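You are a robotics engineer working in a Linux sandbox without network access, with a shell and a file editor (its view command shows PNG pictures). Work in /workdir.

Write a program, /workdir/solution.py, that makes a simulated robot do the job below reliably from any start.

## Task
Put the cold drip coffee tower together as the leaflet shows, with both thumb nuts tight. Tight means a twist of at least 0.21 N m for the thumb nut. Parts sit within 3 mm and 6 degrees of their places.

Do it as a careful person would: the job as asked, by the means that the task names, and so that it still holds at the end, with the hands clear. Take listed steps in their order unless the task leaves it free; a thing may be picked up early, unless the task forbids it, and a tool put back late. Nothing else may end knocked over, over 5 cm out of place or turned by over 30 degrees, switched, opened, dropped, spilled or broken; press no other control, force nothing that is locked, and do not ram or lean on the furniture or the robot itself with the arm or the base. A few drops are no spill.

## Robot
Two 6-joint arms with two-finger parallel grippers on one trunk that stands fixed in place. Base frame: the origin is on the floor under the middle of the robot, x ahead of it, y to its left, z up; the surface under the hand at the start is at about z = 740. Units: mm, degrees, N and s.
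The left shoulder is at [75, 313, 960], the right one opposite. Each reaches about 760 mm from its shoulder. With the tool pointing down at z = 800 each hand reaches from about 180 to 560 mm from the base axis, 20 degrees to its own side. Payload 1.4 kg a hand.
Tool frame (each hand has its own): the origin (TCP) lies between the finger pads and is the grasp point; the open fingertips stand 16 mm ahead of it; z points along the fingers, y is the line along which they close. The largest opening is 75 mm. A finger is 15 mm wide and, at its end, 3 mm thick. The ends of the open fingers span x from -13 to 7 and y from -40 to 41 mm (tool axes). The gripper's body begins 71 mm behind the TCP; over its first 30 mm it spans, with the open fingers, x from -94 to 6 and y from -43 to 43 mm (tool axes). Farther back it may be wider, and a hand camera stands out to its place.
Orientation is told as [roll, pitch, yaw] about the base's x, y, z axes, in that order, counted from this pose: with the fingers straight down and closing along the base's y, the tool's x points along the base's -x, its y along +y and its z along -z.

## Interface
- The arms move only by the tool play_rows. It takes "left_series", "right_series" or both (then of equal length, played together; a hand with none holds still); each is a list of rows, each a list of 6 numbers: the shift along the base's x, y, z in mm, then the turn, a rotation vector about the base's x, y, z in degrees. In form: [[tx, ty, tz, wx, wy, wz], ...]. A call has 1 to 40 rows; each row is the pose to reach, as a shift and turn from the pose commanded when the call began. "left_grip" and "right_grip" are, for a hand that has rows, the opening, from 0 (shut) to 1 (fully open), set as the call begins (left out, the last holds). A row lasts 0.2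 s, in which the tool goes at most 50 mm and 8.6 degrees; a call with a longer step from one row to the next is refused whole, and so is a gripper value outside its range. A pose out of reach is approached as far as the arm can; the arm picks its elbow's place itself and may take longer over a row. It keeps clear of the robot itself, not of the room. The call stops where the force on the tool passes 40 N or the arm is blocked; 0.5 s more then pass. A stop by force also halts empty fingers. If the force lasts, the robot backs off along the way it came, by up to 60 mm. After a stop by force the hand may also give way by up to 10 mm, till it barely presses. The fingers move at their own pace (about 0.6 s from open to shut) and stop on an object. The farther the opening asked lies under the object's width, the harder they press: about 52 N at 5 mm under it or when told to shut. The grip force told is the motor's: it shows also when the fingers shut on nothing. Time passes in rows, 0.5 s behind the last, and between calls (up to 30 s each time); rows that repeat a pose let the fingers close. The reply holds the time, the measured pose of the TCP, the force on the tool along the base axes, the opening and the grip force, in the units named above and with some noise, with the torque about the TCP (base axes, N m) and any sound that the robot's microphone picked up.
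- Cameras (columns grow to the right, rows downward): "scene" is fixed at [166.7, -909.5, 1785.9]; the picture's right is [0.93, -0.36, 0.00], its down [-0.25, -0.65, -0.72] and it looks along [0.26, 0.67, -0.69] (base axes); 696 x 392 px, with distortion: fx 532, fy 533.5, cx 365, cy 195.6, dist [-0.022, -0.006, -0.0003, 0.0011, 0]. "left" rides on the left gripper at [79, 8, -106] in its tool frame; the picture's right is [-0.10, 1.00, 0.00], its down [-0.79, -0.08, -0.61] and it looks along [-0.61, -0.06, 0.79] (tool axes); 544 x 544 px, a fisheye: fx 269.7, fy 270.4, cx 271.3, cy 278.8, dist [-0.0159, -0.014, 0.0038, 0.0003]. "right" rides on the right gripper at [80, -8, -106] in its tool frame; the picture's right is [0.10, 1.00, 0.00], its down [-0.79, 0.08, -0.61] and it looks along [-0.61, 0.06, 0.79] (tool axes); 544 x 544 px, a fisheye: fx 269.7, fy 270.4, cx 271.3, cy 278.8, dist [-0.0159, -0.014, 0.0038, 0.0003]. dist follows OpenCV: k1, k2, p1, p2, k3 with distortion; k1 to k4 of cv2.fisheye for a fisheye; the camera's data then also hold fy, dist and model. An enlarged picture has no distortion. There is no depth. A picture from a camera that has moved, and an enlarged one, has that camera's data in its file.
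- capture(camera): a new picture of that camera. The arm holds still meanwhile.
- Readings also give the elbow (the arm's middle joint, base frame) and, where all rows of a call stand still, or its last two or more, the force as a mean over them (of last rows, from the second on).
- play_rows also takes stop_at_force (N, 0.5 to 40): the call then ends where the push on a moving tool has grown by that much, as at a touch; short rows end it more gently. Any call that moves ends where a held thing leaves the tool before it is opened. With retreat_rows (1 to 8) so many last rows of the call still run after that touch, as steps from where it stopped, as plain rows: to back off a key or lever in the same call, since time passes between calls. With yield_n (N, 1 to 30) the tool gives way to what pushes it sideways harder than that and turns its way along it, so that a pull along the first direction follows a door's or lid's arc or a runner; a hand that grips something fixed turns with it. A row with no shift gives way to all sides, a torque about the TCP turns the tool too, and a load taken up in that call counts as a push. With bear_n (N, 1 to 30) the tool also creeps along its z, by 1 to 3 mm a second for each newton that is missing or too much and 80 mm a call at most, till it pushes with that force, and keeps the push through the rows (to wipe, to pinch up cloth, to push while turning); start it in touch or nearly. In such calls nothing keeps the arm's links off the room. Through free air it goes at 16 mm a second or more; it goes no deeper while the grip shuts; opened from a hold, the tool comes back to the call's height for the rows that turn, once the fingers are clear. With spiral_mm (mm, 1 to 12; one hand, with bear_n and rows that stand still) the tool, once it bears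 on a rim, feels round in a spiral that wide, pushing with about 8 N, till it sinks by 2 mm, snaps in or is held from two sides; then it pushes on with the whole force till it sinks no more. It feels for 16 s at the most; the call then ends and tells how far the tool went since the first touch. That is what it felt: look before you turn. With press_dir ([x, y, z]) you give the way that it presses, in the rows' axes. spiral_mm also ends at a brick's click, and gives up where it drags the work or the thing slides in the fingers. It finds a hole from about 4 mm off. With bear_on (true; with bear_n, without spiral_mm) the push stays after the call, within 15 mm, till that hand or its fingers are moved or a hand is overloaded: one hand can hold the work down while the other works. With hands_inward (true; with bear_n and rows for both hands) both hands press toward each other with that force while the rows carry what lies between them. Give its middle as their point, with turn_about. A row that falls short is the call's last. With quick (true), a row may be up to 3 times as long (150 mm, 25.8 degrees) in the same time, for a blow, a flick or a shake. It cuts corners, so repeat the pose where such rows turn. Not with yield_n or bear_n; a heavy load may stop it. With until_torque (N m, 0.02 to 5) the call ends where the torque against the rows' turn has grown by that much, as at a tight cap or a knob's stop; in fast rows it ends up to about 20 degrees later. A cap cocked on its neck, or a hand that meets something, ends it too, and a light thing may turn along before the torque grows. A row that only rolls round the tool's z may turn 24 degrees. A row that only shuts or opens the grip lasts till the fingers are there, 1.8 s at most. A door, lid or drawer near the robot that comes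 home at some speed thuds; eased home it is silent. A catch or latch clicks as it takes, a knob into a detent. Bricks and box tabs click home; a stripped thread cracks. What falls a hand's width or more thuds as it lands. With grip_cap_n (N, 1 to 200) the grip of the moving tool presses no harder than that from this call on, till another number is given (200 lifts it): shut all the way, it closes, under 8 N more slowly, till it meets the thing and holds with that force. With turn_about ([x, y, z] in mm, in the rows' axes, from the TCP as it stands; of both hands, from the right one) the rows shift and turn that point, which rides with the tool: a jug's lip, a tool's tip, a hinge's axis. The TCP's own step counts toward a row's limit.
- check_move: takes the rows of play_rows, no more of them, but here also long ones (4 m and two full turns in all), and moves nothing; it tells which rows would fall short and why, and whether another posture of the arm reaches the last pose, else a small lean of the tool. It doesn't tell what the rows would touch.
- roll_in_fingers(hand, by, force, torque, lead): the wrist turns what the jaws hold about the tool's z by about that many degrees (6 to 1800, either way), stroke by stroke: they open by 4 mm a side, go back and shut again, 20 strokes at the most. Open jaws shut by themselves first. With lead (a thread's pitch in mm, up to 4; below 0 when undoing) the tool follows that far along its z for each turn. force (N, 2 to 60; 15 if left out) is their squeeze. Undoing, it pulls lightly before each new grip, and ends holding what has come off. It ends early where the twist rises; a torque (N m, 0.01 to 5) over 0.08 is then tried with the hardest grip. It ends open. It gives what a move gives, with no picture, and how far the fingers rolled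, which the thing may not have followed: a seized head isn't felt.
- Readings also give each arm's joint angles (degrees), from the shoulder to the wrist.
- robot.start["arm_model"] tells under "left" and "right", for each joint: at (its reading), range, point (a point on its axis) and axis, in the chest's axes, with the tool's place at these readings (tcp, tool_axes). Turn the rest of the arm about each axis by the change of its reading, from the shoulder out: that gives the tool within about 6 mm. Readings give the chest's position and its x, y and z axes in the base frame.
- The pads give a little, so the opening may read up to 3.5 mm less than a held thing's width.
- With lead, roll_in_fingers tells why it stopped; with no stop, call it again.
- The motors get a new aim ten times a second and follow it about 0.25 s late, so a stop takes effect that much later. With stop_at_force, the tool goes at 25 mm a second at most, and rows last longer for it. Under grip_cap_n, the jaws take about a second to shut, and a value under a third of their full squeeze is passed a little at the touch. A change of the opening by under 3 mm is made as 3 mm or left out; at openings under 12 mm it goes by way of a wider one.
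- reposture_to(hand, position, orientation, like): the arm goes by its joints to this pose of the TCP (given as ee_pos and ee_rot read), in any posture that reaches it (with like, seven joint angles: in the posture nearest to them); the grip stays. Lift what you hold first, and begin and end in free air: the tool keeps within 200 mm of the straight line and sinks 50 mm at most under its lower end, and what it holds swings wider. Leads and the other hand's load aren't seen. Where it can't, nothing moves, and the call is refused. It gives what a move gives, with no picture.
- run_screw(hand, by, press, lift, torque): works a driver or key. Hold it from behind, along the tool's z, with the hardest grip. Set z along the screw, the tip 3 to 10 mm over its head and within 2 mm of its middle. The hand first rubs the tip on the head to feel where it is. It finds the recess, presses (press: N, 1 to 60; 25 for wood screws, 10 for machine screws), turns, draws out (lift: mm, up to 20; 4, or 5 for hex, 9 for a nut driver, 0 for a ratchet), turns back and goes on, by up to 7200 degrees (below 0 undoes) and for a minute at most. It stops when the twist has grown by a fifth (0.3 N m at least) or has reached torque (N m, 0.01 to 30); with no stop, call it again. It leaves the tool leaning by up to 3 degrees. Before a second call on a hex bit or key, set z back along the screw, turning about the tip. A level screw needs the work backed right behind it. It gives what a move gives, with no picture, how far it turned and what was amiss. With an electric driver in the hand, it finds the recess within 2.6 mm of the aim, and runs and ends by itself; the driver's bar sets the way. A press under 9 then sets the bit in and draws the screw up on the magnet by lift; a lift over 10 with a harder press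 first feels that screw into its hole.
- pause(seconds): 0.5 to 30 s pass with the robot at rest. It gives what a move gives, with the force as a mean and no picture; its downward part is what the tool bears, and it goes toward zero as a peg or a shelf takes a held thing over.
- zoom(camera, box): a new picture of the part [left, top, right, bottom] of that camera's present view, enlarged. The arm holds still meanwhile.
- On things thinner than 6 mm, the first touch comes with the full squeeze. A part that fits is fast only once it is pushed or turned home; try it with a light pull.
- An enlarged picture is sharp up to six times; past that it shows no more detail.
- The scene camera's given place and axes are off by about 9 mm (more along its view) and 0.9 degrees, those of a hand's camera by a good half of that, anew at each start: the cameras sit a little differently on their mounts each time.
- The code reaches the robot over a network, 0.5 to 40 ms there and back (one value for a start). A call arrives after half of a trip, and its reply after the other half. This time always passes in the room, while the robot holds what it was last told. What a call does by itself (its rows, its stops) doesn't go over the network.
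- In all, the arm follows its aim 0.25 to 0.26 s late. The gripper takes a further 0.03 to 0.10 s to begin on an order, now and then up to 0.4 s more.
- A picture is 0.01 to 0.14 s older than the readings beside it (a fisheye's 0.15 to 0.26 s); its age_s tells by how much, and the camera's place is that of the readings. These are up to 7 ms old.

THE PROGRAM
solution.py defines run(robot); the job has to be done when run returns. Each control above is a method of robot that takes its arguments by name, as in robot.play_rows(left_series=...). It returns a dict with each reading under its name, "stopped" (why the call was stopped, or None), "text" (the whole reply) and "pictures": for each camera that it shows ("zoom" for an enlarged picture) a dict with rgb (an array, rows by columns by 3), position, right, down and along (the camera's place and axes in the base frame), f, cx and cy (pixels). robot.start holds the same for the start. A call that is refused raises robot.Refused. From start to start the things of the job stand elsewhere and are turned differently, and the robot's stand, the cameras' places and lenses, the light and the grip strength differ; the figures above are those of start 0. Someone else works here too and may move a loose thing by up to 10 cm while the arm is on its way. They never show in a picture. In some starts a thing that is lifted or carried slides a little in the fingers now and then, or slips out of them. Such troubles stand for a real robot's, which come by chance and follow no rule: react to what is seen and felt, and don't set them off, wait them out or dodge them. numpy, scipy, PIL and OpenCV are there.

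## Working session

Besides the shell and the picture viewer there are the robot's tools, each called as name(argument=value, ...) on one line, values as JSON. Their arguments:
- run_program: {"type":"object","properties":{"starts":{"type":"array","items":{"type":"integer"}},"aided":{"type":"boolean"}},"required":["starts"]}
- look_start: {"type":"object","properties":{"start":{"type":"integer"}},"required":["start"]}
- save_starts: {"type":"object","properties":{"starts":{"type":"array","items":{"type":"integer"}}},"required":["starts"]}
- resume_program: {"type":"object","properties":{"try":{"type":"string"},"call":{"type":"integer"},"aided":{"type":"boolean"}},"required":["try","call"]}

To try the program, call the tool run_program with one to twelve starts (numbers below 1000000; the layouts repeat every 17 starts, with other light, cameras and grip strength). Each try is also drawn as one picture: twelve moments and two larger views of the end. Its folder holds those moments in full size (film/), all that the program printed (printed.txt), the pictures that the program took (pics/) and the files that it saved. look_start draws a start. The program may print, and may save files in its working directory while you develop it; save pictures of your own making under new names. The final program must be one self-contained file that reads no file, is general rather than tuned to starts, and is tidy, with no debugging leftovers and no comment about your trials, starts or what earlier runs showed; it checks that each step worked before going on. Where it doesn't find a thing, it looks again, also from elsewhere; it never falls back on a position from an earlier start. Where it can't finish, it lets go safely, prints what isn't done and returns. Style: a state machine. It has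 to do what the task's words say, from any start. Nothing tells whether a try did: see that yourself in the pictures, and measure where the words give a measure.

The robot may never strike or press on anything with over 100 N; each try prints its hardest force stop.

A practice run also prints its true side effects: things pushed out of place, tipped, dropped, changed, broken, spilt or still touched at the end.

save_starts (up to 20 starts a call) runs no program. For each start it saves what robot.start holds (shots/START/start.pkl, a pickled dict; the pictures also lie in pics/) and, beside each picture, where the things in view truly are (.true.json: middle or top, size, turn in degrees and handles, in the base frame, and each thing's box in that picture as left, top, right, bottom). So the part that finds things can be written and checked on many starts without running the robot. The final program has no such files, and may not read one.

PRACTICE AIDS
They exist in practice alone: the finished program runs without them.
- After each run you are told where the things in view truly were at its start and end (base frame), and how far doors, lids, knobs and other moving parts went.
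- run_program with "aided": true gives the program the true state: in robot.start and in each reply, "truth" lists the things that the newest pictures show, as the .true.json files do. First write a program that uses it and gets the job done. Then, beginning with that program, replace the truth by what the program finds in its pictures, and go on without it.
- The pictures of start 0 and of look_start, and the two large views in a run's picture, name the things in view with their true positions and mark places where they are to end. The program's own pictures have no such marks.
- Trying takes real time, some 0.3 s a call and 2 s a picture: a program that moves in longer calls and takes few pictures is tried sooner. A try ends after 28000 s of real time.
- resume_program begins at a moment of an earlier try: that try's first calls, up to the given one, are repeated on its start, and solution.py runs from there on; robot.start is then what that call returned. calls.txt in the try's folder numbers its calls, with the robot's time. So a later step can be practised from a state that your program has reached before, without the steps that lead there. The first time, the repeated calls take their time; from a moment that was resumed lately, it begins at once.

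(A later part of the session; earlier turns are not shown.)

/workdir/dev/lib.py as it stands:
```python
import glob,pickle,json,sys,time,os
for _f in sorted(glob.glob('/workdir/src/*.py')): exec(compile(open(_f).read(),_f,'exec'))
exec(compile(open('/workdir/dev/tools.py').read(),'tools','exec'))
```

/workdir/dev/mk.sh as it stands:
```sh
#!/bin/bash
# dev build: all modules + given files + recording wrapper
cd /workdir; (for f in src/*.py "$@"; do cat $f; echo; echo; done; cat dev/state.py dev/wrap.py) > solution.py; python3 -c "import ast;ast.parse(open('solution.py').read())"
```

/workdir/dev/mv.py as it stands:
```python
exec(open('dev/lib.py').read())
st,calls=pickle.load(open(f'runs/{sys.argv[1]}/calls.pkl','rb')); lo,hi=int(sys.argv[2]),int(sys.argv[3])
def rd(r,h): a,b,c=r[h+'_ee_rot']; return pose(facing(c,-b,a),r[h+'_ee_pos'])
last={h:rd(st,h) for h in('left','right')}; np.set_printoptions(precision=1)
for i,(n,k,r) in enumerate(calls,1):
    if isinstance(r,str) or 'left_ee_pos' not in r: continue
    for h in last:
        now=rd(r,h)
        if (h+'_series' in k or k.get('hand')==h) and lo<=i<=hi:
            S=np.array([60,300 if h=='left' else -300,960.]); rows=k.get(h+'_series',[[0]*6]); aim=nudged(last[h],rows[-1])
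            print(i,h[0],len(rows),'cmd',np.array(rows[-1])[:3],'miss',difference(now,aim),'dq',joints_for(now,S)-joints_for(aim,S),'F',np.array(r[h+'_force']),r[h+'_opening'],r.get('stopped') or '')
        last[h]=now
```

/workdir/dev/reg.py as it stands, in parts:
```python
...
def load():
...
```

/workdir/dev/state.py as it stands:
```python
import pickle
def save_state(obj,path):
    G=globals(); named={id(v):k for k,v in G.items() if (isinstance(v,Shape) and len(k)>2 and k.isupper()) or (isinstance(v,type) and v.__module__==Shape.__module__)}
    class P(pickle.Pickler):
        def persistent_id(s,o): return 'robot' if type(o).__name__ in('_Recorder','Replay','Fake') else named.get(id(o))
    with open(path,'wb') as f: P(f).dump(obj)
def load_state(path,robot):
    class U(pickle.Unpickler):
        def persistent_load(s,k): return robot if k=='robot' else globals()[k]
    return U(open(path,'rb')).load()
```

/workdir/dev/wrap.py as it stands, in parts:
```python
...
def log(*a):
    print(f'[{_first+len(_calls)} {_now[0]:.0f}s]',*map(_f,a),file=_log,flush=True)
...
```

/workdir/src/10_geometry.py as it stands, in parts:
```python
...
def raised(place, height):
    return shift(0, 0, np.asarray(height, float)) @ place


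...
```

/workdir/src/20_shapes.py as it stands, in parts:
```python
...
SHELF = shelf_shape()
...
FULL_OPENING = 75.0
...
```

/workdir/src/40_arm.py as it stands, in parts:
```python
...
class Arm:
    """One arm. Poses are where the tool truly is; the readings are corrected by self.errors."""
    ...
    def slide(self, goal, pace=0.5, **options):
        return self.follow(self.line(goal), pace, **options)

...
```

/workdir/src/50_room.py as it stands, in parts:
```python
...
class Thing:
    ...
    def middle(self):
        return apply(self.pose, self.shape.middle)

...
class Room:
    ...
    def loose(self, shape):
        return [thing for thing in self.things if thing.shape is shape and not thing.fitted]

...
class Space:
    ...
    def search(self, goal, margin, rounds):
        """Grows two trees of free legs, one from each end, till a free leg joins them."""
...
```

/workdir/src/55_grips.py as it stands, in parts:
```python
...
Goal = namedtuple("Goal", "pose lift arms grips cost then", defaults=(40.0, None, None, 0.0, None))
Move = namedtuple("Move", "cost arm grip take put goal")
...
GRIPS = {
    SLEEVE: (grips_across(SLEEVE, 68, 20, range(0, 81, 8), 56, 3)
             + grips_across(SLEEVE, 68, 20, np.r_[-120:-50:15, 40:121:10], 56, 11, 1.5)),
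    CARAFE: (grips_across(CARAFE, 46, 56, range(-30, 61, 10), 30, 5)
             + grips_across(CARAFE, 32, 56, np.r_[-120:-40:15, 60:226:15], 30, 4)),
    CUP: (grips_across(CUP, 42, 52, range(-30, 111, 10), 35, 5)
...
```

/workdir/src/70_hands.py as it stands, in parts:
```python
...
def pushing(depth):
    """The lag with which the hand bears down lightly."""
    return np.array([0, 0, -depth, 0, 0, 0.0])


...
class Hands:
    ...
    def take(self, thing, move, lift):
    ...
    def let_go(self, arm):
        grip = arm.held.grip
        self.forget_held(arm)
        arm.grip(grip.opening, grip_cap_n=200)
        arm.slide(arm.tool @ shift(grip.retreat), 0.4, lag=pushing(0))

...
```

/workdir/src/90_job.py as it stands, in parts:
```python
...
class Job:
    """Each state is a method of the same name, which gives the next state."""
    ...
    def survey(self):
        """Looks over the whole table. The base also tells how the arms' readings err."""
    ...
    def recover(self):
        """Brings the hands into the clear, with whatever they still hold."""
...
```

```bash
cd /workdir; cat src/50_room.py src/55_grips.py
```

```text
# ----------------------------------------------------------------------------------------------
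# What stands where, and ways for the arms that keep clear of it.
# ----------------------------------------------------------------------------------------------

LINK_RADIUS, BETWEEN_ARMS = 42.0, 22.0
STAND_FRONT, STAND_TOP, STAND_BOTTOM = 152.0, 892.0, 825.0
BACK_OF_TABLE = 690.0  # the leaflet stands behind this, leaning back


class Thing:
    def __init__(self, shape, place=None):
        self.shape, self.pose = shape, place
        self.lost, self.fitted = place is None, False
        self.in_hand = self.in_tower = self.grip = None
        self.failed_grips = []

    @property
    def middle(self):
        return apply(self.pose, self.shape.middle)

    @property
    def tilt(self):
        return angle_between(self.pose[:3, 2], UP)


def segment_distance(points, start, end):
    """From each of the points to each of the segments: an array of segments by points."""
    way, length = unit(end - start), norm(end - start)[:, None]
    along = way @ points.T - dot(way, start)[:, None]
    square = dot(points, points) - 2 * start @ points.T + dot(start, start)[:, None]
    past = along - np.clip(along, 0, length)
    return np.sqrt(np.maximum(square - along ** 2 + past ** 2, 0))


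class Room:
    def __init__(self, arms):
        self.arms, self.base, self.boards = arms, Thing(BASE), []
        self.things = [self.base] + [Thing(shape) for shape in PARTS]
        self.random = np.random.default_rng(0)
        arms[0].twin, arms[1].twin = arms[::-1]

    def standing(self, skip=()):
        """The things to keep clear of. The base counts even while its place is in doubt."""
        return [thing for thing in self.things if thing.in_hand is None and thing not in skip
                and thing.pose is not None and (thing is self.base or not thing.lost)]

    def loose(self, shape):
        return [thing for thing in self.things if thing.shape is shape and not thing.fitted]

    def move_tower(self, place):
        self.base.pose = place
        for thing in self.things:
            if thing.fitted:
                thing.pose = place @ thing.in_tower

    def floor(self, points, margin=3.0):
        """The height of the table or of a board under each point."""
        height = np.full(points.shape[:-1], TABLE)
        for board in self.boards:
            own = (points - board[:3, 3]) @ board[:3, :3]
            on = np.all(np.abs(own[..., :2]) < BOARD.boxes[0][1][:2] + margin, -1)
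            height[on] = TABLE + BOARD_THICKNESS
        return height

    def surface(self, points):
        """The height of what a loose thing would rest on at each point."""
        on_base = np.all(np.abs(apply(inverse(self.base.pose), points)[:, :2])
                         < BASE.boxes[0][1][:2], -1)
        return np.where(on_base, TABLE + PLATE, self.floor(points))

    def free_table(self, skip, keep_free=()):
        """For each point of the map, how far the bare table is free around it."""
        points = grid(MAP_X, MAP_Y, [TABLE])
        free = (self.floor(points, 0) == TABLE).reshape(len(MAP_X), len(MAP_Y)).astype(np.uint8)
        outlines = [apply(thing.pose, thing.shape.skin) for thing in self.standing(skip)]
        for outline in outlines + list(keep_free):
            cells = (outline[:, 1::-1] - [MAP_Y[0], MAP_X[0]]) / MAP_STEP
            cv2.fillConvexPoly(free, cv2.convexHull(cells.round().astype(np.int32)), 0)
        outside, inside = (cv2.distanceTransform(m, cv2.DIST_L2, 3) for m in (free, 1 - free))
        return (outside - inside).ravel() * MAP_STEP

    def tip_height(self, tool, grip):
        """How far the fingertips stay above the table and the boards while they shut."""
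        half = max(grip.opening, grip.width) / 2 + 3
        tips = apply(tool, grid([-5, 6], spaced(-half, half, 12), [FINGER_TIP]))
        return (tips[:, 2] - self.floor(tips)).min()


def bones(joints, stand):
    points, axes = links(joints, stand)
    return [*zip(points, points[1:]), (points[3], points[3] + 70 * axes[..., 0])]


def true_bones(arm, joints):
    return bones(joints + arm.errors[OFFSET], arm.stand + arm.errors[STAND])


def depth(points):
    """How far back the points are, counted along the table to a wall that leans like the leaflet."""
    return points[..., 0] - 0.65 * (points[..., 2] - TABLE)


def from_stand(points):
    """How far points are from the beam that carries the arms."""
    x, z = points[..., 0], points[..., 2]
    return np.hypot((x - STAND_FRONT).clip(0), np.maximum(z - STAND_TOP, STAND_BOTTOM - z).clip(0))


class Space:
    """The room as one arm meets it, with its fingers so far open and with what it holds."""

    WEIGHTS = np.array([8, 8, 6, 4, 3, 2.0])

    def __init__(self, room, arm, opening, skip=(), alone=False):
        self.room, self.arm, self.load = room, arm, None if arm.held in skip else arm.held
        self.corners = np.vstack(hand_pieces(round(opening)))
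        self.planes, self.firsts = hand_planes(round(opening))
        self.corners = self.corners[self.corners[:, 2] < 0] if skip else self.corners
        self.wall = max([BACK_OF_TABLE] + [depth(thing.middle) + thing.shape.radius + 30
                                           for thing in skip])
        if self.load:
            self.corners = np.vstack([self.corners,
                                      apply(self.load.in_hand, self.load.shape.skin[::3])])
        other = arm.twin
        balls = [(apply(thing.pose, thing.shape.skin), 0) for thing in room.standing(skip)]
        balls.append((other.stand[None], LINK_RADIUS))
        for tool in [] if alone else [other.tool, *other.claims]:
            balls.append((apply(tool, np.vstack(hand_pieces(round(other.opening)))), BETWEEN_ARMS))
            limbs = true_bones(other, other.solve(tool)) + [apply(tool, [[-44, 0, -166], [-44, 0, -60]])]
            balls += [(np.linspace(*ends, 9), LINK_RADIUS + BETWEEN_ARMS) for ends in limbs]
            if other.held:
                balls.append((apply(tool @ other.held.in_hand, other.held.shape.skin), 10))
        self.points = np.vstack([points for points, _ in balls])
        self.radii = np.concatenate([np.full(len(points), radius) for points, radius in balls])

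    def from_body(self, joints):
        """What is left of the distance that the robot keeps between a hand and itself."""
        stand = self.arm.stand
        corners, limbs = apply(tool_pose(joints, stand), self.corners), bones(joints, stand)
        upper_arm = np.linspace(*limbs[0], 6, axis=1)
        return np.min([from_stand(corners).min(1) - 22, corners[..., 0].min(1) - 70,
                       norm(corners[:, :, None] - upper_arm[:, None]).min((1, 2)) - 60]
                      + [from_stand(end) - LINK_RADIUS for _, end in limbs[1:]], 0)

    def gaps(self, joints):
        """For each row of joints, how near arm, hand and load come to anything (40 at most)."""
        tools, points, radii = self.arm.true_pose(joints), self.points, self.radii
        corners = apply(tools, self.corners)
        gaps = (corners[..., 2] - self.room.floor(corners)).min(1).clip(None, 40)
        gaps = np.min([gaps, self.from_body(joints), self.wall - depth(corners).max(1)], 0)
        for start, end in true_bones(self.arm, joints):
            away = segment_distance(points[::3], start, end) - radii[::3] - LINK_RADIUS
            gaps = np.minimum(gaps, away.min(1))
        for i, tool in enumerate(tools):
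            near = norm(points - apply(tool, [-10, 0, -70])) < (235 if self.load else 190) + radii
            if gaps[i] > -5 and near.any():
                own = apply(inverse(tool), points[near])
                away = np.maximum.reduceat(self.planes[:, :3] @ own.T + self.planes[:, 3:],
                                           self.firsts).min(0)
                if self.load:
                    in_load = apply(inverse(self.load.in_hand), own)
                    away = np.minimum(away, self.load.shape.distance(in_load))
                gaps[i] = min(gaps[i], (away - radii[near]).min())
        return gaps

    def length(self, a, b):
        return norm((a - b) * self.WEIGHTS)

    def leg(self, a, b):
        return np.linspace(a, b, int(self.length(a, b) / 12) + 2)[1:]

    def stops_near(self, joints, round_):
        """Places to try on the way: at first up and back from here, later anywhere nearby."""
        random, tool = self.room.random, self.arm.true_pose(joints)
        if round_ == 0:
            stops = self.arm.solve(np.array([raised(drawn_back(tool, back), up) for back, up in
                                             grid([0, 25, 60], [0, 30, 80, 150, 230])[1:]]))
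        else:
            stops = joints + random.normal(0, 1, (12, 6)) * random.uniform(15, 130) / self.WEIGHTS
        return stops[(joint_room(stops) > min(10, joint_room(joints))) & (stops[:, 2] > min(55, joints[2]))]

    def route(self, goal):
        """A dense run of joint readings from the arm's place to the goal, or None."""
        ends = apply(self.arm.true_pose(np.array([self.arm.joints, goal])), self.corners)
        self.wall = max(self.wall, depth(ends).max() + 18)
        for margin, rounds in ((16, 5), (10, 10), (5, 30)):
            path = self.search(goal, margin, rounds)
            if path is not None:
                return path
        return None

    def search(self, goal, margin, rounds):
        """Grows two trees of free legs, one from each end, till a free leg joins them."""
        ends = np.array([self.arm.joints, goal])
        at_ends = self.gaps(ends)

        def clear(rows):
            wanted = np.min([gap - 1.5 + 0.06 * self.length(rows, end)
                             for gap, end in zip(at_ends, ends)], 0)
            return self.gaps(rows) >= np.minimum(wanted, margin)

        def free(a, b):
            return all(clear(self.leg(a, b)[::-step]).all() for step in (12, 4, 1))

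        def shortened(way):
            if len(way) == 1:
                return []
            reach = next(i for i in range(len(way) - 1, 0, -1) if i == 1 or free(way[0], way[i]))
            return [self.leg(way[0], way[reach])] + shortened(way[reach:])

        if free(*ends):
            return self.leg(*ends)
        trees, tried = ([[ends[0]]], [[ends[1]]]), set()
        for round_ in range(rounds):
            for tree in trees:
                way = tree[self.room.random.integers(len(tree))]
                stops = self.stops_near(way[-1], round_)
                tree += [way + [stop] for stop in stops if free(way[-1], stop)]
            wholes = {(i, j): np.array(a + b[::-1]) for i, a in enumerate(trees[0])
                      for j, b in enumerate(trees[1]) if (i, j) not in tried}
            for i, j in sorted(wholes, key=lambda k: self.length(wholes[k][1:], wholes[k][:-1]).sum())[:30]:
                tried.add((i, j))
                if free(trees[0][i][-1], trees[1][j][-1]):
                    return np.vstack(shortened(wholes[i, j]))
        return None
# ----------------------------------------------------------------------------------------------
# Grips, and choosing one that suits both the place where a thing is and where it is to go.
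# ----------------------------------------------------------------------------------------------

Grip = namedtuple("Grip", "name pose width opening retreat cost")
Goal = namedtuple("Goal", "pose lift arms grips cost then", defaults=(40.0, None, None, 0.0, None))
Move = namedtuple("Move", "cost arm grip take put goal")


def grip_at(shape, point, course, pitch, width, cost, ahead=10.0, spare=22.0):
    """A grip with the shape's point between the pads, so far ahead of the tool's origin.

    Its retreat is the shift, in the tool's axes, that takes the open fingers clear of the thing.
    """
    tool = pose(facing(course, pitch), point) @ shift(0, 0, -ahead)
    x, y, z = apply(inverse(tool), shape.skin).T
    between = (x > -25) & (x < 10) & (np.abs(y) < width / 2 + 1)
    return Grip((pitch, ahead, width), tool, width, min(width + spare, FULL_OPENING),
                UP * (z[between].min() - FINGER_TIP - 6), cost)


def grip_in_hole(course, pitch):
    """The fingertips spread in the middle hole of a shelf."""
    axes = facing(course, pitch)
    corners = np.array([[6, 0, FINGER_TIP], [-5, 0, FINGER_TIP]]) @ axes.T
    forward = hinge(course, 2)[:, 0]
    tool = pose(axes, -corners[0] + UP * 2.5
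                + forward * np.interp(pitch, [0, 20, 45, 60], [-9, -4.5, 1.5, 6]))
    return Grip((course, pitch), tool, 27.0, 13.0, axes.T @ UP * 22, abs(pitch - 22) / 20)


def grips_across(shape, height, width, pitches, best, ahead=10.0, cost=0.0):
    """Grips across a round thing, without those in which it would touch the hand's body."""
    grips = [grip_at(shape, UP * height, 0, pitch, width, cost + min(abs(pitch - best) / 30, 2), ahead)
             for pitch in pitches]
    return [grip for grip in grips if apply(inverse(grip.pose), shape.skin)[:, 2].min() > -41
            or shape is SLEEVE]


GRIPS = {
    SLEEVE: (grips_across(SLEEVE, 68, 20, range(0, 81, 8), 56, 3)
             + grips_across(SLEEVE, 68, 20, np.r_[-120:-50:15, 40:121:10], 56, 11, 1.5)),
    CARAFE: (grips_across(CARAFE, 46, 56, range(-30, 61, 10), 30, 5)
             + grips_across(CARAFE, 32, 56, np.r_[-120:-40:15, 60:226:15], 30, 4)),
    CUP: (grips_across(CUP, 42, 52, range(-30, 111, 10), 35, 5)
          + grips_across(CUP, 38, 52, np.r_[-120:-40:15, 120:226:15], 35, 5)),
    TANK: (grips_across(TANK, 56, 56, range(-30, 101, 10), 45, 5)
           + grips_across(TANK, 40, 56, np.r_[-120:-40:15, 105:226:15], 45, 6)),
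    SIEVE: (grips_across(SIEVE, 42, 14, range(-30, 61, 10), 30, 9)
            + grips_across(SIEVE, 40, 14, np.r_[-135:-40:15, 45:136:15], 30, 13, 1.0)),
    LID: (grips_across(LID, 24, 18, range(-20, 71, 10), 45)
          + grips_across(LID, 9.5, 57.5, range(-165, 181, 15), 30, 11, 2.0)),
    NUT: (grips_across(NUT, 11, 27.5, range(-30, 61, 15), 15)
          + grips_across(NUT, 9, 27.5, range(75, 316, 15), 15, 12)),
    SHELF: [grip_in_hole(*row) for row in grid(range(0, 180, 15), [12, 22, 32, 42, 52])],
}

# The tilts at which a thing may be set down on its way, what that costs, and how it then rests.
RESTS = {
    SLEEVE: [(90, 1, 90), (0, 6, 0)],
    CARAFE: [(0, 0, 0), (15, 3, 0), (90, 3, 90), (105, 5, 90)],
    CUP: [(0, 0, 0), (70, 2, 70), (102, 5, 70)],
    TANK: [(0, 0, 0), (90, 3, 90)],
    SIEVE: [(0, 0, 0), (30, 3, 0), (109, 3, 109)],
    LID: [(0, 0, 0), (35, 3, 0), (70, 5, 0), (145, 3, 145)],
    NUT: [(0, 0, 0), (15, 2, 0), (90, 3, 90), (105, 5, 90)],
    SHELF: [(0, 0, 0)],
}


@lru_cache(maxsize=None)
def turns_of(shape):
    """The turns that leave a shape as it is."""
    turns = spin(np.arange(0, 360, 10 if shape.round else 180))
    if shape is SLEEVE:
        return np.vstack([turns, turns @ nudged(np.eye(4), [0, 0, 0, 180, 0, 0], shape.middle)])
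    return turns


def looking(tool, grip):
    """The pose from which the hand has a last look before it takes this grip."""
    return raised(drawn_back(tool @ shift(grip.retreat), 10), 15)


def lying(shape, spot, course, tilt):
    """The pose of a shape that rests on the table with its middle over the spot."""
    axes = hinge(course, 2) @ hinge(tilt, 1)
    return pose(axes, spot - axes @ shape.middle * [1, 1, 0] - UP * (shape.skin @ axes[2]).min())


def strain(joints):
    """Grows as the joints come near the ends of their ranges."""
    room = np.minimum(joints - JOINT_LOW, JOINT_HIGH - joints)
    crooked = ((joints[..., 4] / 70) ** 2 + (joints[..., 5] / 130) ** 2
               + (np.maximum(85 - joints[..., 2], 0) / 30) ** 2)
    return np.where(room.min(-1) > 1, (6 / (room.clip(0) + 3)).sum(-1) + crooked, np.inf)


class Planner:
    SETTING_DOWN = 12.0

    def __init__(self, room):
        self.room = room

    def way_to(self, arm, thing, grip, goal, space):
        """The cheapest pose of the hand for a grip on the thing at a goal, and its cost."""
        tools = goal.pose @ turns_of(thing.shape) @ grip.pose
        lowest = apply(tools, np.vstack(hand_pieces(round(grip.opening))))[..., 2].min(1)
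        tools = tools[(lowest > TABLE - 0.6) & (np.abs(tools[:, 2, 1]) < 0.4) & (tools[:, 2, 2] < 0.1)]
        tools = tools[joint_room(arm.solve(tools)) > 1] if len(tools) else tools
        if len(tools) == 0:
            return np.inf, None
        ways = np.stack([tools, tools @ shift(grip.retreat * 0.7), looking(tools, grip)]
                        + [raised(tools, goal.lift * share) for share in (0.33, 0.66, 1)], 1)
        joints = arm.solve(ways)
        costs, best = strain(joints).max(1), (np.inf, None)
        for i in np.argsort(costs):
            if costs[i] + 1 >= best[0]:
                break
            gap = min(3 * self.room.tip_height(tools[i], grip) + 4, 12)
            for opening, rows in ((grip.opening, joints[i, :3]), (grip.width, joints[i, 3:])):
                gap = min(gap, space(arm, opening).gaps(rows).min()) if gap > 2 else gap
            if gap > 2 and costs[i] + 12 / gap < best[0]:
                best = costs[i] + 12 / gap, tools[i]
        return best

    def holds(self, thing, goal):
        """For each arm and grip that can have the thing at the goal, its cost and the hand's pose."""
        @lru_cache(maxsize=None)
        def space(arm, opening):
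            return Space(self.room, arm, opening, [thing], alone=True)

        found = {}
        for arm in goal.arms or self.room.arms:
            across = max(0, -arm.side * goal.pose[1, 3]) / 100
            for grip in goal.grips or GRIPS[thing.shape]:
                cost, tool = self.way_to(arm, thing, grip, goal, space)
                if tool is not None:
                    cost += grip.cost / 2 + across + 2 * thing.failed_grips.count((arm, grip.name))
                    found[arm, grip.name] = cost, tool, grip
        return found

    @staticmethod
    def best_move(takes, ends):
        """The cheapest move with one of these holds to one of the ends: goals with their holds."""
        moves = [Move(cost + holds[key][0] + goal.cost + norm((take - holds[key][1])[:3, 3]) / 400,
                      key[0], grip, take, holds[key][1], goal)
                 for key, (cost, take, grip) in takes.items() for goal, holds in ends if key in holds]
        return min(moves, key=first, default=None)

    def rests(self, thing, keep_free=()):
        """Goals on the bare table, around the tower and clear of the points in keep_free."""
        points, shape = grid(MAP_X, MAP_Y, [TABLE]), thing.shape
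        free = self.room.free_table([thing], keep_free) - shape.radius
        goals = []
        for x, y in ((340, 270), (340, -270), (450, 0), (400, 400), (400, -400)):
            away = norm(points - [x, y, TABLE]) + 1.5 * (75 - free).clip(0)
            i = np.where((free > 22) & (points[:, 0] > 290), away, np.inf).argmin()
            for tilt, cost, then in RESTS[shape] if free[i] > 22 else []:
                courses = np.arange(0, 360, 30) if tilt else [0] if shape.round else range(0, 180, 30)
                goals += [Goal(lying(shape, points[i], course, tilt), cost=cost + self.SETTING_DOWN,
                               then=lying(shape, points[i], course, then)) for course in courses]
        return goals

    def straight(self, thing, goals):
        """The cheapest move that brings the thing to one of the goals in one grip, or None."""
        return self.best_move(self.holds(thing, Goal(thing.pose)),
                              [(goal, self.holds(thing, goal)) for goal in goals])

    def by_rests(self, thing, goals):
        """The first move of the cheapest way on which the thing is set down and gripped anew."""
        ends = [(goal, self.holds(thing, goal)) for goal in goals]
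        takes, rests = self.holds(thing, Goal(thing.pose)), []
        for goal in self.rests(thing) if takes else []:
            holds = self.holds(thing, goal)
            same = np.allclose(goal.pose, goal.then)
            rests.append((goal, holds, holds if same else self.holds(thing, Goal(goal.then))))
        onward = []
        for _ in range(3):
            moves = [self.best_move(leaving, ends + onward) for _, _, leaving in rests]
            onward = [(goal._replace(cost=goal.cost + move.cost), holds)
                      for (goal, holds, _), move in zip(rests, moves) if move]
        return self.best_move(takes, onward)

    def carry_on(self, arm, goals):
        """The cheapest move that brings what the hand holds, as it holds it, to one of the goals."""
        thing = arm.held
        grip = thing.grip._replace(pose=inverse(thing.in_hand))
        goals = [goal._replace(arms=[arm], grips=[grip]) for goal in goals
                 if arm in (goal.arms or [arm])]
        return self.best_move({(arm, grip.name): (0, arm.tool, grip)},
                              [(goal, self.holds(thing, goal)) for goal in goals])
```

```bash
cd /workdir
cat > dev/x8.py <<'E'
def run(robot):
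    job=Job(robot); job.survey(); hands=job.hands
    thing=min(job.room.loose(SHELF),key=lambda t:t.middle[0])
    plain=Arm.grip; mode=[0]
    def grip(self,opening,**o):
        if opening==FULL_OPENING and o: opening,o=[(75,o),(34,o),(75,dict(grip_cap_n=15))][mode[0]]
        plain(self,opening,**o)
    Arm.grip=grip
    for rep in range(2):
      for pitch in (12,22,32,42,52):
        for mode[0] in range(3):
            holds=job.planner.holds(thing,Goal(thing.pose,grips=[g for g in GRIPS[SHELF] if g.name[1]==pitch]))
            if not holds: log('X',pitch,'none'); break
            (arm,_),(cost,take,g)=min(holds.items(),key=lambda kv:kv[1][0])
            try:
                hands.take(thing,Move(0,arm,g,take,take,None),0); o1=arm.opening; t=arm.tool
                arm.slide(raised(t,35),0.3); arm.slide(raised(t,25),1); arm.slide(raised(t,35),1); o2=arm.opening
                arm.slide(t,0.2,lag=pushing(3)); hands.let_go(arm)
                log('X',pitch,mode[0],o1,o2)
            except Setback as e:
                log('X',pitch,mode[0],'FAIL',e); job.thing=thing; job.recover()
                if thing.lost: job.searches=0; job.search()
E
dev/mk.sh dev/x8.py
```

```text
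(no output)
```

run_program(starts=[6,7,9], aided=true)

```text
start 6: the program ran to its end; ended at 709 s after 631 calls; force stops 0; side effects: none; picture: runs/034_start6/film.png
truly, at the start (base frame, mm): dripper base middle [502.0, 39.0, 853.0], turned -77.0 degrees; pillar sleeve middle [496.0, 354.0, 791.0], turned -86.0 degrees; pillar sleeve middle [471.0, -277.0, 791.0], turned -89.0 degrees; dripper shelf middle [695.0, 296.0, 754.0], turned -84.0 degrees; pillar sleeve middle [501.0, 284.0, 791.0], turned -86.0 degrees; pillar sleeve middle [470.0, -207.0, 791.0], turned -89.0 degrees; dripper shelf middle [596.0, 343.0, 754.0], turned 77.0 degrees; small carafe middle [526.0, -140.0, 781.0], turned -127.0 degrees; filter cup middle [659.0, -233.0, 776.0], turned 145.0 degrees; coffee sieve middle [559.0, -329.0, 769.0], turned -74.0 degrees; dripper tank middle [701.0, -99.0, 789.0], turned 158.0 degrees; knobbed lid middle [535.0, -247.0, 763.0], turned 5.0 degrees; thumb nut middle [453.0, 316.0, 751.0], turned 33.0 degrees; thumb nut middle [454.0, -166.0, 756.0], turned 100.0 degrees; tea towel middle [152.0, -800.0, 880.0], its own corners [[-63.0, -642.0, 880.0], [-66.0, -942.0, 881.0], [357.0, -951.0, 880.0], [359.0, -651.0, 880.0]], 100% lying open; dripper cup board middle [570.0, -206.0, 753.0], turned -89.0 degrees
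truly, at the end (base frame, mm): dripper base middle [502.0, 39.0, 853.0], turned -77.0 degrees; pillar sleeve middle [527.0, 355.0, 791.0], turned -88.0 degrees; pillar sleeve middle [471.0, -277.0, 791.0], turned -89.0 degrees; dripper shelf middle [767.0, 248.0, 754.0], turned -140.0 degrees; pillar sleeve middle [527.0, 285.0, 791.0], turned -89.0 degrees; pillar sleeve middle [470.0, -207.0, 791.0], turned -89.0 degrees; dripper shelf middle [642.0, 322.0, 754.0], turned 48.0 degrees; small carafe middle [526.0, -140.0, 781.0], turned -127.0 degrees; filter cup middle [659.0, -233.0, 776.0], turned 145.0 degrees; coffee sieve middle [559.0, -329.0, 769.0], turned -74.0 degrees; dripper tank middle [701.0, -99.0, 789.0], turned 158.0 degrees; knobbed lid middle [535.0, -247.0, 763.0], turned 5.0 degrees; thumb nut middle [453.0, 316.0, 751.0], turned 33.0 degrees; thumb nut middle [454.0, -166.0, 756.0], turned 100.0 degrees; dripper frame board middle [627.0, 285.0, 753.0], turned -90.0 degrees; dripper cup board middle [570.0, -206.0, 753.0], turned -89.0 degrees

start 7: the program ran to its end; ended at 757 s after 671 calls; force stops 1, the hardest at 40 N; side effects: none; picture: runs/034_start7/film.png
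truly, at the start (base frame, mm): dripper base middle [486.0, 36.0, 853.0], turned 29.0 degrees; pillar sleeve middle [478.0, 389.0, 791.0], turned -98.0 degrees; pillar sleeve middle [482.0, -287.0, 791.0], turned -92.0 degrees; dripper shelf middle [710.0, 325.0, 754.0], turned -178.0 degrees; pillar sleeve middle [469.0, 320.0, 791.0], turned -98.0 degrees; pillar sleeve middle [484.0, -217.0, 791.0], turned -92.0 degrees; dripper shelf middle [554.0, 388.0, 754.0], turned 74.0 degrees; small carafe middle [576.0, -154.0, 781.0], turned -92.0 degrees; filter cup middle [685.0, -253.0, 776.0], turned 150.0 degrees; coffee sieve middle [438.0, -145.0, 769.0], turned 80.0 degrees; dripper tank middle [676.0, -157.0, 789.0], turned -92.0 degrees; knobbed lid middle [555.0, -297.0, 763.0], turned -1.0 degrees; thumb nut middle [487.0, 251.0, 756.0], turned 87.0 degrees; thumb nut middle [437.0, -298.0, 751.0], turned 104.0 degrees; dripper frame board middle [568.0, 307.0, 753.0], turned -98.0 degrees; dripper cup board middle [584.0, -220.0, 753.0], turned -92.0 degrees
truly, at the end (base frame, mm): dripper base middle [486.0, 36.0, 853.0], turned 29.0 degrees; pillar sleeve middle [484.0, 388.0, 791.0], turned -98.0 degrees; pillar sleeve middle [482.0, -287.0, 791.0], turned -92.0 degrees; dripper shelf middle [737.0, 323.0, 752.0], turned -176.0 degrees; pillar sleeve middle [474.0, 319.0, 791.0], turned -90.0 degrees; pillar sleeve middle [484.0, -217.0, 791.0], turned -92.0 degrees; dripper shelf middle [616.0, 377.0, 754.0], turned 91.0 degrees; small carafe middle [576.0, -154.0, 781.0], turned -92.0 degrees; filter cup middle [685.0, -253.0, 776.0], turned 150.0 degrees; coffee sieve middle [438.0, -145.0, 769.0], turned 80.0 degrees; dripper tank middle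 [676.0, -157.0, 789.0], turned -92.0 degrees; knobbed lid middle [555.0, -297.0, 763.0], turned -1.0 degrees; thumb nut middle [490.0, 249.0, 756.0], turned 86.0 degrees; thumb nut middle [437.0, -298.0, 751.0], turned 104.0 degrees; dripper frame board middle [573.0, 303.0, 753.0], turned -99.0 degrees; dripper cup board middle [584.0, -220.0, 753.0], turned -92.0 degrees

start 9: the program ran to its end; ended at 633 s after 558 calls; force stops 0; side effects: none; picture: runs/034_start9/film.png
truly, at the start (base frame, mm): dripper base middle [488.0, -11.0, 853.0], turned -165.0 degrees; pillar sleeve middle [477.0, 265.0, 791.0], turned -87.0 degrees; pillar sleeve middle [478.0, -333.0, 791.0], turned -87.0 degrees; dripper shelf middle [685.0, 176.0, 754.0], turned 73.0 degrees; pillar sleeve middle [480.0, 195.0, 791.0], turned -87.0 degrees; pillar sleeve middle [475.0, -263.0, 791.0], turned -87.0 degrees; dripper shelf middle [580.0, 200.0, 754.0], turned -88.0 degrees; small carafe middle [521.0, -178.0, 781.0], turned 77.0 degrees; filter cup middle [682.0, -327.0, 776.0], turned 15.0 degrees; coffee sieve middle [568.0, -259.0, 772.0], turned 10.0 degrees; dripper tank middle [689.0, -227.0, 789.0], turned 44.0 degrees; knobbed lid middle [560.0, -347.0, 763.0], turned -77.0 degrees; thumb nut middle [433.0, 223.0, 751.0], turned -75.0 degrees; thumb nut middle [448.0, -144.0, 750.0], turned 85.0 degrees; dripper frame board middle [580.0, 200.0, 753.0], turned -87.0 degrees; dripper cup board middle [575.0, -259.0, 753.0], turned -87.0 degrees
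truly, at the end (base frame, mm): dripper base middle [488.0, -11.0, 853.0], turned -165.0 degrees; pillar sleeve middle [483.0, 260.0, 791.0], turned -90.0 degrees; pillar sleeve middle [478.0, -333.0, 791.0], turned -87.0 degrees; dripper shelf middle [715.0, 174.0, 754.0], turned 94.0 degrees; pillar sleeve middle [486.0, 190.0, 791.0], turned -88.0 degrees; pillar sleeve middle [475.0, -263.0, 791.0], turned -87.0 degrees; dripper shelf middle [603.0, 166.0, 754.0], turned -73.0 degrees; small carafe middle [521.0, -178.0, 781.0], turned 77.0 degrees; filter cup middle [682.0, -327.0, 776.0], turned 15.0 degrees; coffee sieve middle [568.0, -259.0, 772.0], turned 10.0 degrees; dripper tank middle [689.0, -227.0, 789.0], turned 44.0 degrees; knobbed lid middle [560.0, -347.0, 763.0], turned -77.0 degrees; thumb nut middle [433.0, 223.0, 751.0], turned -75.0 degrees; thumb nut middle [448.0, -144.0, 750.0], turned 85.0 degrees; dripper frame board middle [587.0, 195.0, 753.0], turned -87.0 degrees; dripper cup board middle [575.0, -259.0, 753.0], turned -87.0 degrees
```

```bash
cd /workdir; for s in 6 7 9; do echo == $s; grep "] X \|gripped\|stopped" runs/034_start$s/log.txt | sed 's/^\[\([0-9]*\) [0-9]*s\] gripped \([0-9.]*\).*/\1 g\2/; s/^\[[0-9]* [0-9]*s\] X/ /; s/the fingers have missed the shelf/missed/; s/the shelf has slipped out of the fingers/slipped/' | tr '\n' ' ' | sed 's/ \([0-9]* g\)/; \1/g'; echo; done
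```

```text
== 6
105 g27.7   12 0 27.7 27.7; 118 g27.3   12 1 27.3 27.3; 132 g26.0   12 2 26.0 26.2; 146 g27.1   22 0 27.1 27.1; 161 g25.5   22 1 25.5 25.5; 176 g28.2   22 2 28.2 28.2; 190 g26.4   32 0 26.4 26.4; 204 g28.6   32 1 FAIL slipped; 240 g27.1   32 2 27.1 27.3; 254 g75.0   42 0 FAIL missed; 289 g29.5   42 1 29.5 29.5; 303 g30.1   42 2 30.1 30.1; 318 g74.6   52 0 FAIL missed; 352 g31.9   52 1 FAIL missed; 384 g74.8   52 2 FAIL missed   12 none; 417 g27.1   22 0 27.1 27.1; 430 g29.9   22 1 FAIL slipped; 464 g28.8   22 2 28.8 29.0; 479 g31.9   32 0 FAIL missed; 516 g26.6   32 1 26.6 26.6; 532 g27.1   32 2 27.1 27.3; 546 g75.0   42 0 FAIL missed; 579 g29.5   42 1 29.5 29.5; 593 g29.5   42 2 29.5 29.5; 606 g74.8   52 0 FAIL missed   52 none 
== 7
106 g26.3   12 0 26.3 26.3; 119 g26.6   12 1 26.6 26.6; 133 g25.8   12 2 25.8 25.8; 146 g29.1   22 0 29.1 29.1; 160 g27.4   22 1 27.4 27.4; 175 g27.4   22 2 27.4 27.4; 188 g27.7   32 0 27.7 28.3   32 1 FAIL the shelf is not where it was; 228 g29.1   32 2 29.1 29.1 [243 268s] stopped play_rows stopped in row 1 (left hand): the force on the tool passed its limit at 40 N (the readings are from after the stop); the commanded pose is now the measured one   42 0 FAIL the left hand was stopped; 252 g33.9   42 1 FAIL missed; 285 g30.8   42 2 FAIL missed; 317 g75.0   52 0 FAIL missed; 351 g32.5   52 1 FAIL missed; 385 g28.6   52 2 28.6 28.6; 398 g27.2   12 0 27.2 27.2; 412 g27.2   12 1 27.2 27.4; 426 g28.8   12 2 28.8 28.8; 440 g74.5   22 0 FAIL missed; 472 g27.4   22 1 27.4 27.4; 487 g29.4   22 2 29.4 29.4; 501 g31.9   32 0 FAIL missed; 535 g29.4   32 1 29.4 29.4; 549 g29.4   32 2 29.4 29.4   42 0 FAIL the shelf is not where it was; 590 g29.4   42 1 29.4 29.4; 604 g29.7   42 2 29.7 30.0; 618 g28.6   52 0 28.6 28.6; 632 g33.0   52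 1 FAIL missed; 665 g28.6   52 2 28.6 28.6 
== 9
105 g26.3   12 0 26.3 26.3; 123 g26.9   12 1 26.9 26.9; 138 g26.0   12 2 26.0 26.0; 154 g27.7   22 0 27.7 27.7; 169 g28.0   22 1 28.0 28.0; 183 g29.1   22 2 29.1 29.1; 197 g26.6   32 0 26.6 27.4; 211 g28.6   32 1 FAIL slipped; 246 g25.8   32 2 25.8 25.8; 260 g74.8   42 0 FAIL missed   42 1 FAIL the left hand was stopped   42 2 FAIL the left hand was stopped; 306 g75.0   52 0 FAIL missed; 341 g28.6   52 1 28.6 28.6; 356 g75.0   52 2 FAIL missed; 389 g28.6   12 0 28.6 28.8   12 none; 404 g30.0   22 0 30.0 30.0; 418 g28.3   22 1 28.3 28.3; 433 g27.4   22 2 27.4 27.7; 447 g29.1   32 0 29.1 29.4   32 1 FAIL the shelf is not where it was; 489 g26.3   32 2 26.3 26.6; 503 g30.2   42 0 30.2 30.5; 517 g30.8   42 1 FAIL missed; 552 g29.4   42 2 29.4 29.4   52 none 
```

```bash
cd /workdir; python3 dev/mv.py 034_start7 186 200 | cut -c1-75,115-; python3 dev/mv.py 034_start7 238 245 | cut -c1-75,115-;  python3 dev/mv.py 034_start9 284 300 | cut -c1-75,115-; grep "^.\(19[0-9]\|2[0-4][0-9]\) " runs/034_start7/log.txt | grep "take\|found" | cut -c1-150; python3 - <<'E'
import pickle
st,calls=pickle.load(open('/workdir/runs/034_start9/calls.pkl','rb'))
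for i,(n,k,r) in enumerate(calls,1):
    if n=='play_rows' and 'reach' in r['text']: print(i,r['text'][:330].replace('\n',' | '))
E
```

```text
186 l 5 cmd [  3.6   0.9 -24.4] miss [ 0.7  0.7  6.2 -0.  -0.5 -0.1] dq [ 0.   0.9] 12.9 
187 l 6 cmd [ -0.4  -0.1 -28.1] miss [ 0.4  0.6  0.1  0.2 -0.4 -0. ] dq [ 0.1  0.9] 12.9 
188 l 2 cmd [0. 0. 0.] miss [ 0.6 -0.9 -0.8 -0.   0.2  0.1] dq [-0.1  0.3 -27.7 
189 l 6 cmd [-0.3 -0.  35.1] miss [-5.4 -0.7 -8.4  0.   1.3 -0.1] dq [-0.  -0.5] 28.3 
190 l 2 cmd [ 5.5  1.  -1.6] miss [ 1.9  0.4  4.6 -0.3 -0.6 -0. ] dq [ 0.1 -1.5] 28.3 
191 l 2 cmd [-2.3  1.2  5.4] miss [-2.8  0.9 -6.2 -0.   0.8 -0. ] dq [ 0.1 -2.9] 28.3 
192 l 9 cmd [ -2.6  -1.6 -42.6] miss [ 5.5 -0.8 14.3  0.4 -1.3 -0.1] dq [-0.4  2. ] 28.3 
193 l 2 cmd [0. 0. 0.] miss [-0.4  2.7 -2.3  0.4 -0.2  0.5] dq [ 0.2  0.2  13.2 
194 l 5 cmd [-0.8  1.1 23.4] miss [-1.4 -1.8 -9.  -0.7  0.9 -0.3] dq [ 0.  -1.2] 13.2 
196 l 6 cmd [-4.1  0.7 34.2] miss [-0.5 -2.2  0.2  0.1  0.   0.2] dq [-0.3 -1.2] 13.2 
239 l 5 cmd [  3.5   8.  -30.7] miss [-0.7 -2.2 -2.2 -0.   0.1 -0.2] dq [-0.   1.1] 12.6 
240 l 2 cmd [0.5 2.4 2.2] miss [ 0.2  0.1 -0.8  0.1  0.1  0.1] dq [-0.   0.5] 12.6 
241 l 5 cmd [ -0.1   0.1 -21.2] miss [ 1.1  1.4  2.6  0.1 -0.1  0.3] dq [ 0.2  1.3] 12.6 
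242 l 2 cmd [-1.  -2.2 -2.6] miss [-0.1  0.8 -0.6 -0.3  0.1 -0. ] dq [ 0.2 -0.9] 12.6 
243 l 2 cmd [0. 0. 0.] miss [ 4.7  1.2  8.3  1.  -1.1 -0.4] dq [-0.1 -0.8  31.4 stopped in row 1 (left hand): the force on the tool passed its limit at 40 N (the readings are from after the stop); the commanded pose is now the measured one
287 l 14 cmd [ 75.3 -78.5 -99. ] miss [ 0.4 -0.7  1.4 -0.4  0.5 -0.2] dq [ 3 0. ] 12.6 
290 l 5 cmd [  7.4   4.7 -27.2] miss [ 0.8 -2.   0.9 -0.3 -0.5  0.2] dq [-0 0.4] 12.6 
291 l 5 cmd [ -0.1   3.3 -22.9] miss [-0.2 -2.5 18.4 -0.3 -0.4  0. ] dq [-0.6  1. ] 12.6 
294 l 4 cmd [-6.6 -2.4 25.7] miss [-1.7  3.3 -8.4  0.5  0.9 -0. ] dq [ 0.3 -0.6] 12.6 
297 l 4 cmd [  7.6   1.4 -13.2] miss [-0.1 -1.5  6.1  0.1 -0.3  0.3] dq [-0.7  1.2] 12.6 
298 l 6 cmd [  0.8   1.4 -28.1] miss [ 1.2 -1.9 16.6 -0.  -0.6  0.3] dq [-0 0.5] 12.6 
[198 219s] take shelf left pitch 32.0 0.35 0.6 [  0.5  -9.3  12.3  -1.4   6.2 -13. ] [ 11.5  42.4 100.2   2.3   6.8  11.7]
[221 232s] found shelf 0.79 [541.3 393.1 754.6] 0.14 96.2
[225 238s] take shelf left pitch 32.0 0.78 0.68 [ 1.1 -0.9 -2.   0.1 -0.3 -0.3] [12.4 42.4 99.9  2.5  6.9 11.2]
[238 262s] take shelf left pitch 42.0 0.83 0.96 [1.5 1.7 0.3 0.6 0.5 0.6] [  2.4  45.6  97.1   7.2 -33.8 -48.3]
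[248 271s] take shelf left pitch 42.0 0.81 0.89 [ 5.9  1.8  0.4  0.  -0.2 10.7] [  2.3  46.3  95.6   8.7 -34.6 -48.7]
291 t: 312.9 | left_ee_pos: [580.8, 185.2, 795.8] | left_ee_rot: [-5.3, -46.1, 35.4] | left_force: [-0.5, 0.6, 1.0] | left_moment: [-0.04, 0.02, -0.01] | left_opening: 12.6 | left_gripper_force: 0.1 | left_joint angles: [19.3, 46.7, 0.0, 90.5, 7.4, 122.1, 41.9] | left_elbow: [260.3, 230.0, 1140.9] | left hand out of reach, approached as far as the ar
298 t: 318.0 | left_ee_pos: [582.1, 185.5, 794.6] | left_ee_rot: [-5.2, -46.4, 35.4] | left_force: [0.7, 0.0, 0.5] | left_moment: [0.02, 0.0, -0.01] | left_opening: 12.6 | left_gripper_force: 0.0 | left_joint angles: [19.3, 47.0, 0.0, 90.2, 7.2, 122.4, 41.8] | left_elbow: [261.1, 230.1, 1140.0] | left hand out of reach, approached as far as the arm c
```

```bash
cd /workdir; python3 - <<'E'
import pickle
st,calls=pickle.load(open('/workdir/runs/034_start9/calls.pkl','rb'))
r=calls[290][2]; print(r['text'][r['text'].index('left hand out'):][:500]); print(calls[290][1]); print(calls[289][2]['left_joint angles'])
print(st['arm_model']['left'])
E
grep -h "fall short\|out of reach" runs/*/calls.txt | sed 's/.*fall short/fall short/' | cut -c1-200 | sort | uniq -c | sort -rn | head; sed -n '/^FULL_OPENING\|^FINGER_TIP/,$p' src/20_shapes.py
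```

```text
left hand out of reach, approached as far as the arm can: row 2 (row 2: the arm would meet the other arm; short by 6.0 mm and 0.0 degrees)
right_ee_pos: [337.0, 75.3, 923.8]
right_ee_rot: [-0.3, -33.9, 28.2]
right_force: [-0.4, -0.9, -0.8]
right_moment: [0.0, -0.03, -0.04]
right_opening: 75.0
right_gripper_force: 0.1
right_joint angles: [57.0, 25.1, 0.0, 89.9, 34.7, 105.8, 24.5]
right_elbow: [131.9, -189.0, 1199.0]
left joints allow a turn about the tool's z of: [0.0, -70.0]
chest position: [-0.
{'left_series': [[-0.02, 0.555, -3.811, 0.062, 0.076, -0.009], [-0.065, 1.666, -11.432, 0.186, 0.23, -0.026], [-0.117, 2.778, -19.053, 0.311, 0.386, -0.044], [-0.143, 3.334, -22.864, 0.373, 0.463, -0.053], [-0.143, 3.334, -22.864, 0.373, 0.463, -0.053]]}
[19.3, 46.2, 0.0, 90.1, 8.4, 122.1, 42.0]
{'at': [27.97, 10.67, 0.0, 95.33, 73.82, 89.59, 28.08], 'range': [[-148.0, 173.0], [-88.0, 118.0], [0.0, 0.0], [2.0, 175.0], [-88.0, 88.0], [2.0, 178.0], [-118.0, 118.0]], 'point': [[60.0, 300.0, -40.9], [77.7, 290.6, 0.0], [77.7, 290.6, 0.0], [120.8, 267.7, 259.4], [343.4, 149.5, 249.6], [378.5, 130.9, 175.7], [343.6, 149.1, 140.3]], 'axis': [[0.0, 0.0, -1.0], [0.4689, 0.8832, 0.0], [0.0, 0.0, 0.0], [0.4689, 0.8832, 0.0], [0.4689, 0.8832, 0.0], [0.8832, -0.4689, 0.0033], [0.0005, 0.0079, 1.0]], 'slides': [False, False, False, False, False, False, False], 'tcp': [299.6, 148.0, 9.3], 'tool_axes': [[-1.0, -0.0019, 0.0005], [-0.0019, 1.0, -0.0079], [-0.0005, -0.0079, -1.0]]}
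FULL_OPENING = 75.0
FINGER_TIP = 16.0


@lru_cache(maxsize=None)
def hand_pieces(opening):
    """The corners of the fingers, the body, the motor, the camera's stick and the camera."""
    tip = [(6, 16, 3), (-5, 16, 3), (-21, 0, 4), (-55, -24, 9), (8, -24, 10)]
    root = [(8, -20, 9), (-55, -24, 9), (-95, -36, 9), (-95, -47, 20), (8, -47, 22)]
    pieces = [np.array([(x, side * (opening / 2 + y), z) for x, z, thick in corners
                        for y in (0, thick)], float) for side in (1, -1) for corners in (tip, root)]
    half = max(44, opening / 2 + 22)
    pieces.append(grid([-95, 8], [-half, half], [-72, -45]))
    pieces.append(grid([-95, -15], [-44, 44], [-101, -72]))
    pieces.append(np.vstack([circle(8) * 33 + [-44, 0, z] for z in (-200, -72)]))
    pieces.append(grid([-15, 72], [-14, 14], [-122, -109]))
    pieces.append(grid([72, 98], [-20, 20], [-127, -101]))
    return pieces


@lru_cache(maxsize=None)
def hand_planes(opening):
    """The faces of all pieces as rows (normal, offset), and the first row of each piece."""
    planes = [np.unique(ConvexHull(piece).equations.round(5), axis=0)
              for piece in hand_pieces(opening)]
    return np.vstack(planes), np.cumsum([0] + [len(rows) for rows in planes[:-1]])


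def hand_hides(points, eye, tool, opening):
    """Which of the points a hand hides from the eye, which may be its own camera."""
    back = inverse(tool)
    points, eye = apply(back, points), apply(back, eye)
    to_hand, own = np.array([-10, 0, -80]) - eye, norm(eye - [80, 0, -106]) < 30
    ray = unit(points - eye)
    near = ray @ [-122, 0, -74] > -12 if own else norm(cross(ray, to_hand)) < 145
    hidden = np.zeros(len(points), bool)
    if near.any():
        planes, firsts = hand_planes(round(opening))
        at_eye = (planes[:, :3] @ eye + planes[:, 3] - 1.5)[:, None]
        at_point = planes[:, :3] @ points[near].T + planes[:, 3:] - 1.5
        crossing = at_eye / (at_eye - at_point + 1e-9)
        enter = np.maximum.reduceat(np.where(at_point < at_eye, crossing, 0), firsts)
        leave = np.minimum.reduceat(np.where(at_point >= at_eye, crossing, 1), firsts)
        hidden[near] = (np.maximum(enter, 0) < np.minimum(leave, 1))[:-3 if own else None].any(0)
    return hidden


def finger_shape(opening):
    """The edges of the fingers' ends that their own camera sees."""
    shape = Shape("fingers", "black")
    edges = [((6, 3.1, 15), (8.2, 5.9, -12)), ((8.5, 6.1, -14), (8.5, 8.6, -20)),
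             ((6, 0.6, 16), (6, 2.5, 16)), ((5, 0, 16), (-4.2, 0, 16)),
             ((-6, 0, 15.1), (-21, 0, -2.1))]
    for side in (1, -1):
        for ends in edges:
            start, end = (np.array(ends) + EY * opening / 2) * [1, side, 1]
            shape.line(start, end, 0 * UP, 0 * UP, step=norm(end - start) / 8.5)
            shape.skin.append([start, end])
    return shape.done(8, [[0, 0, 0]])
```

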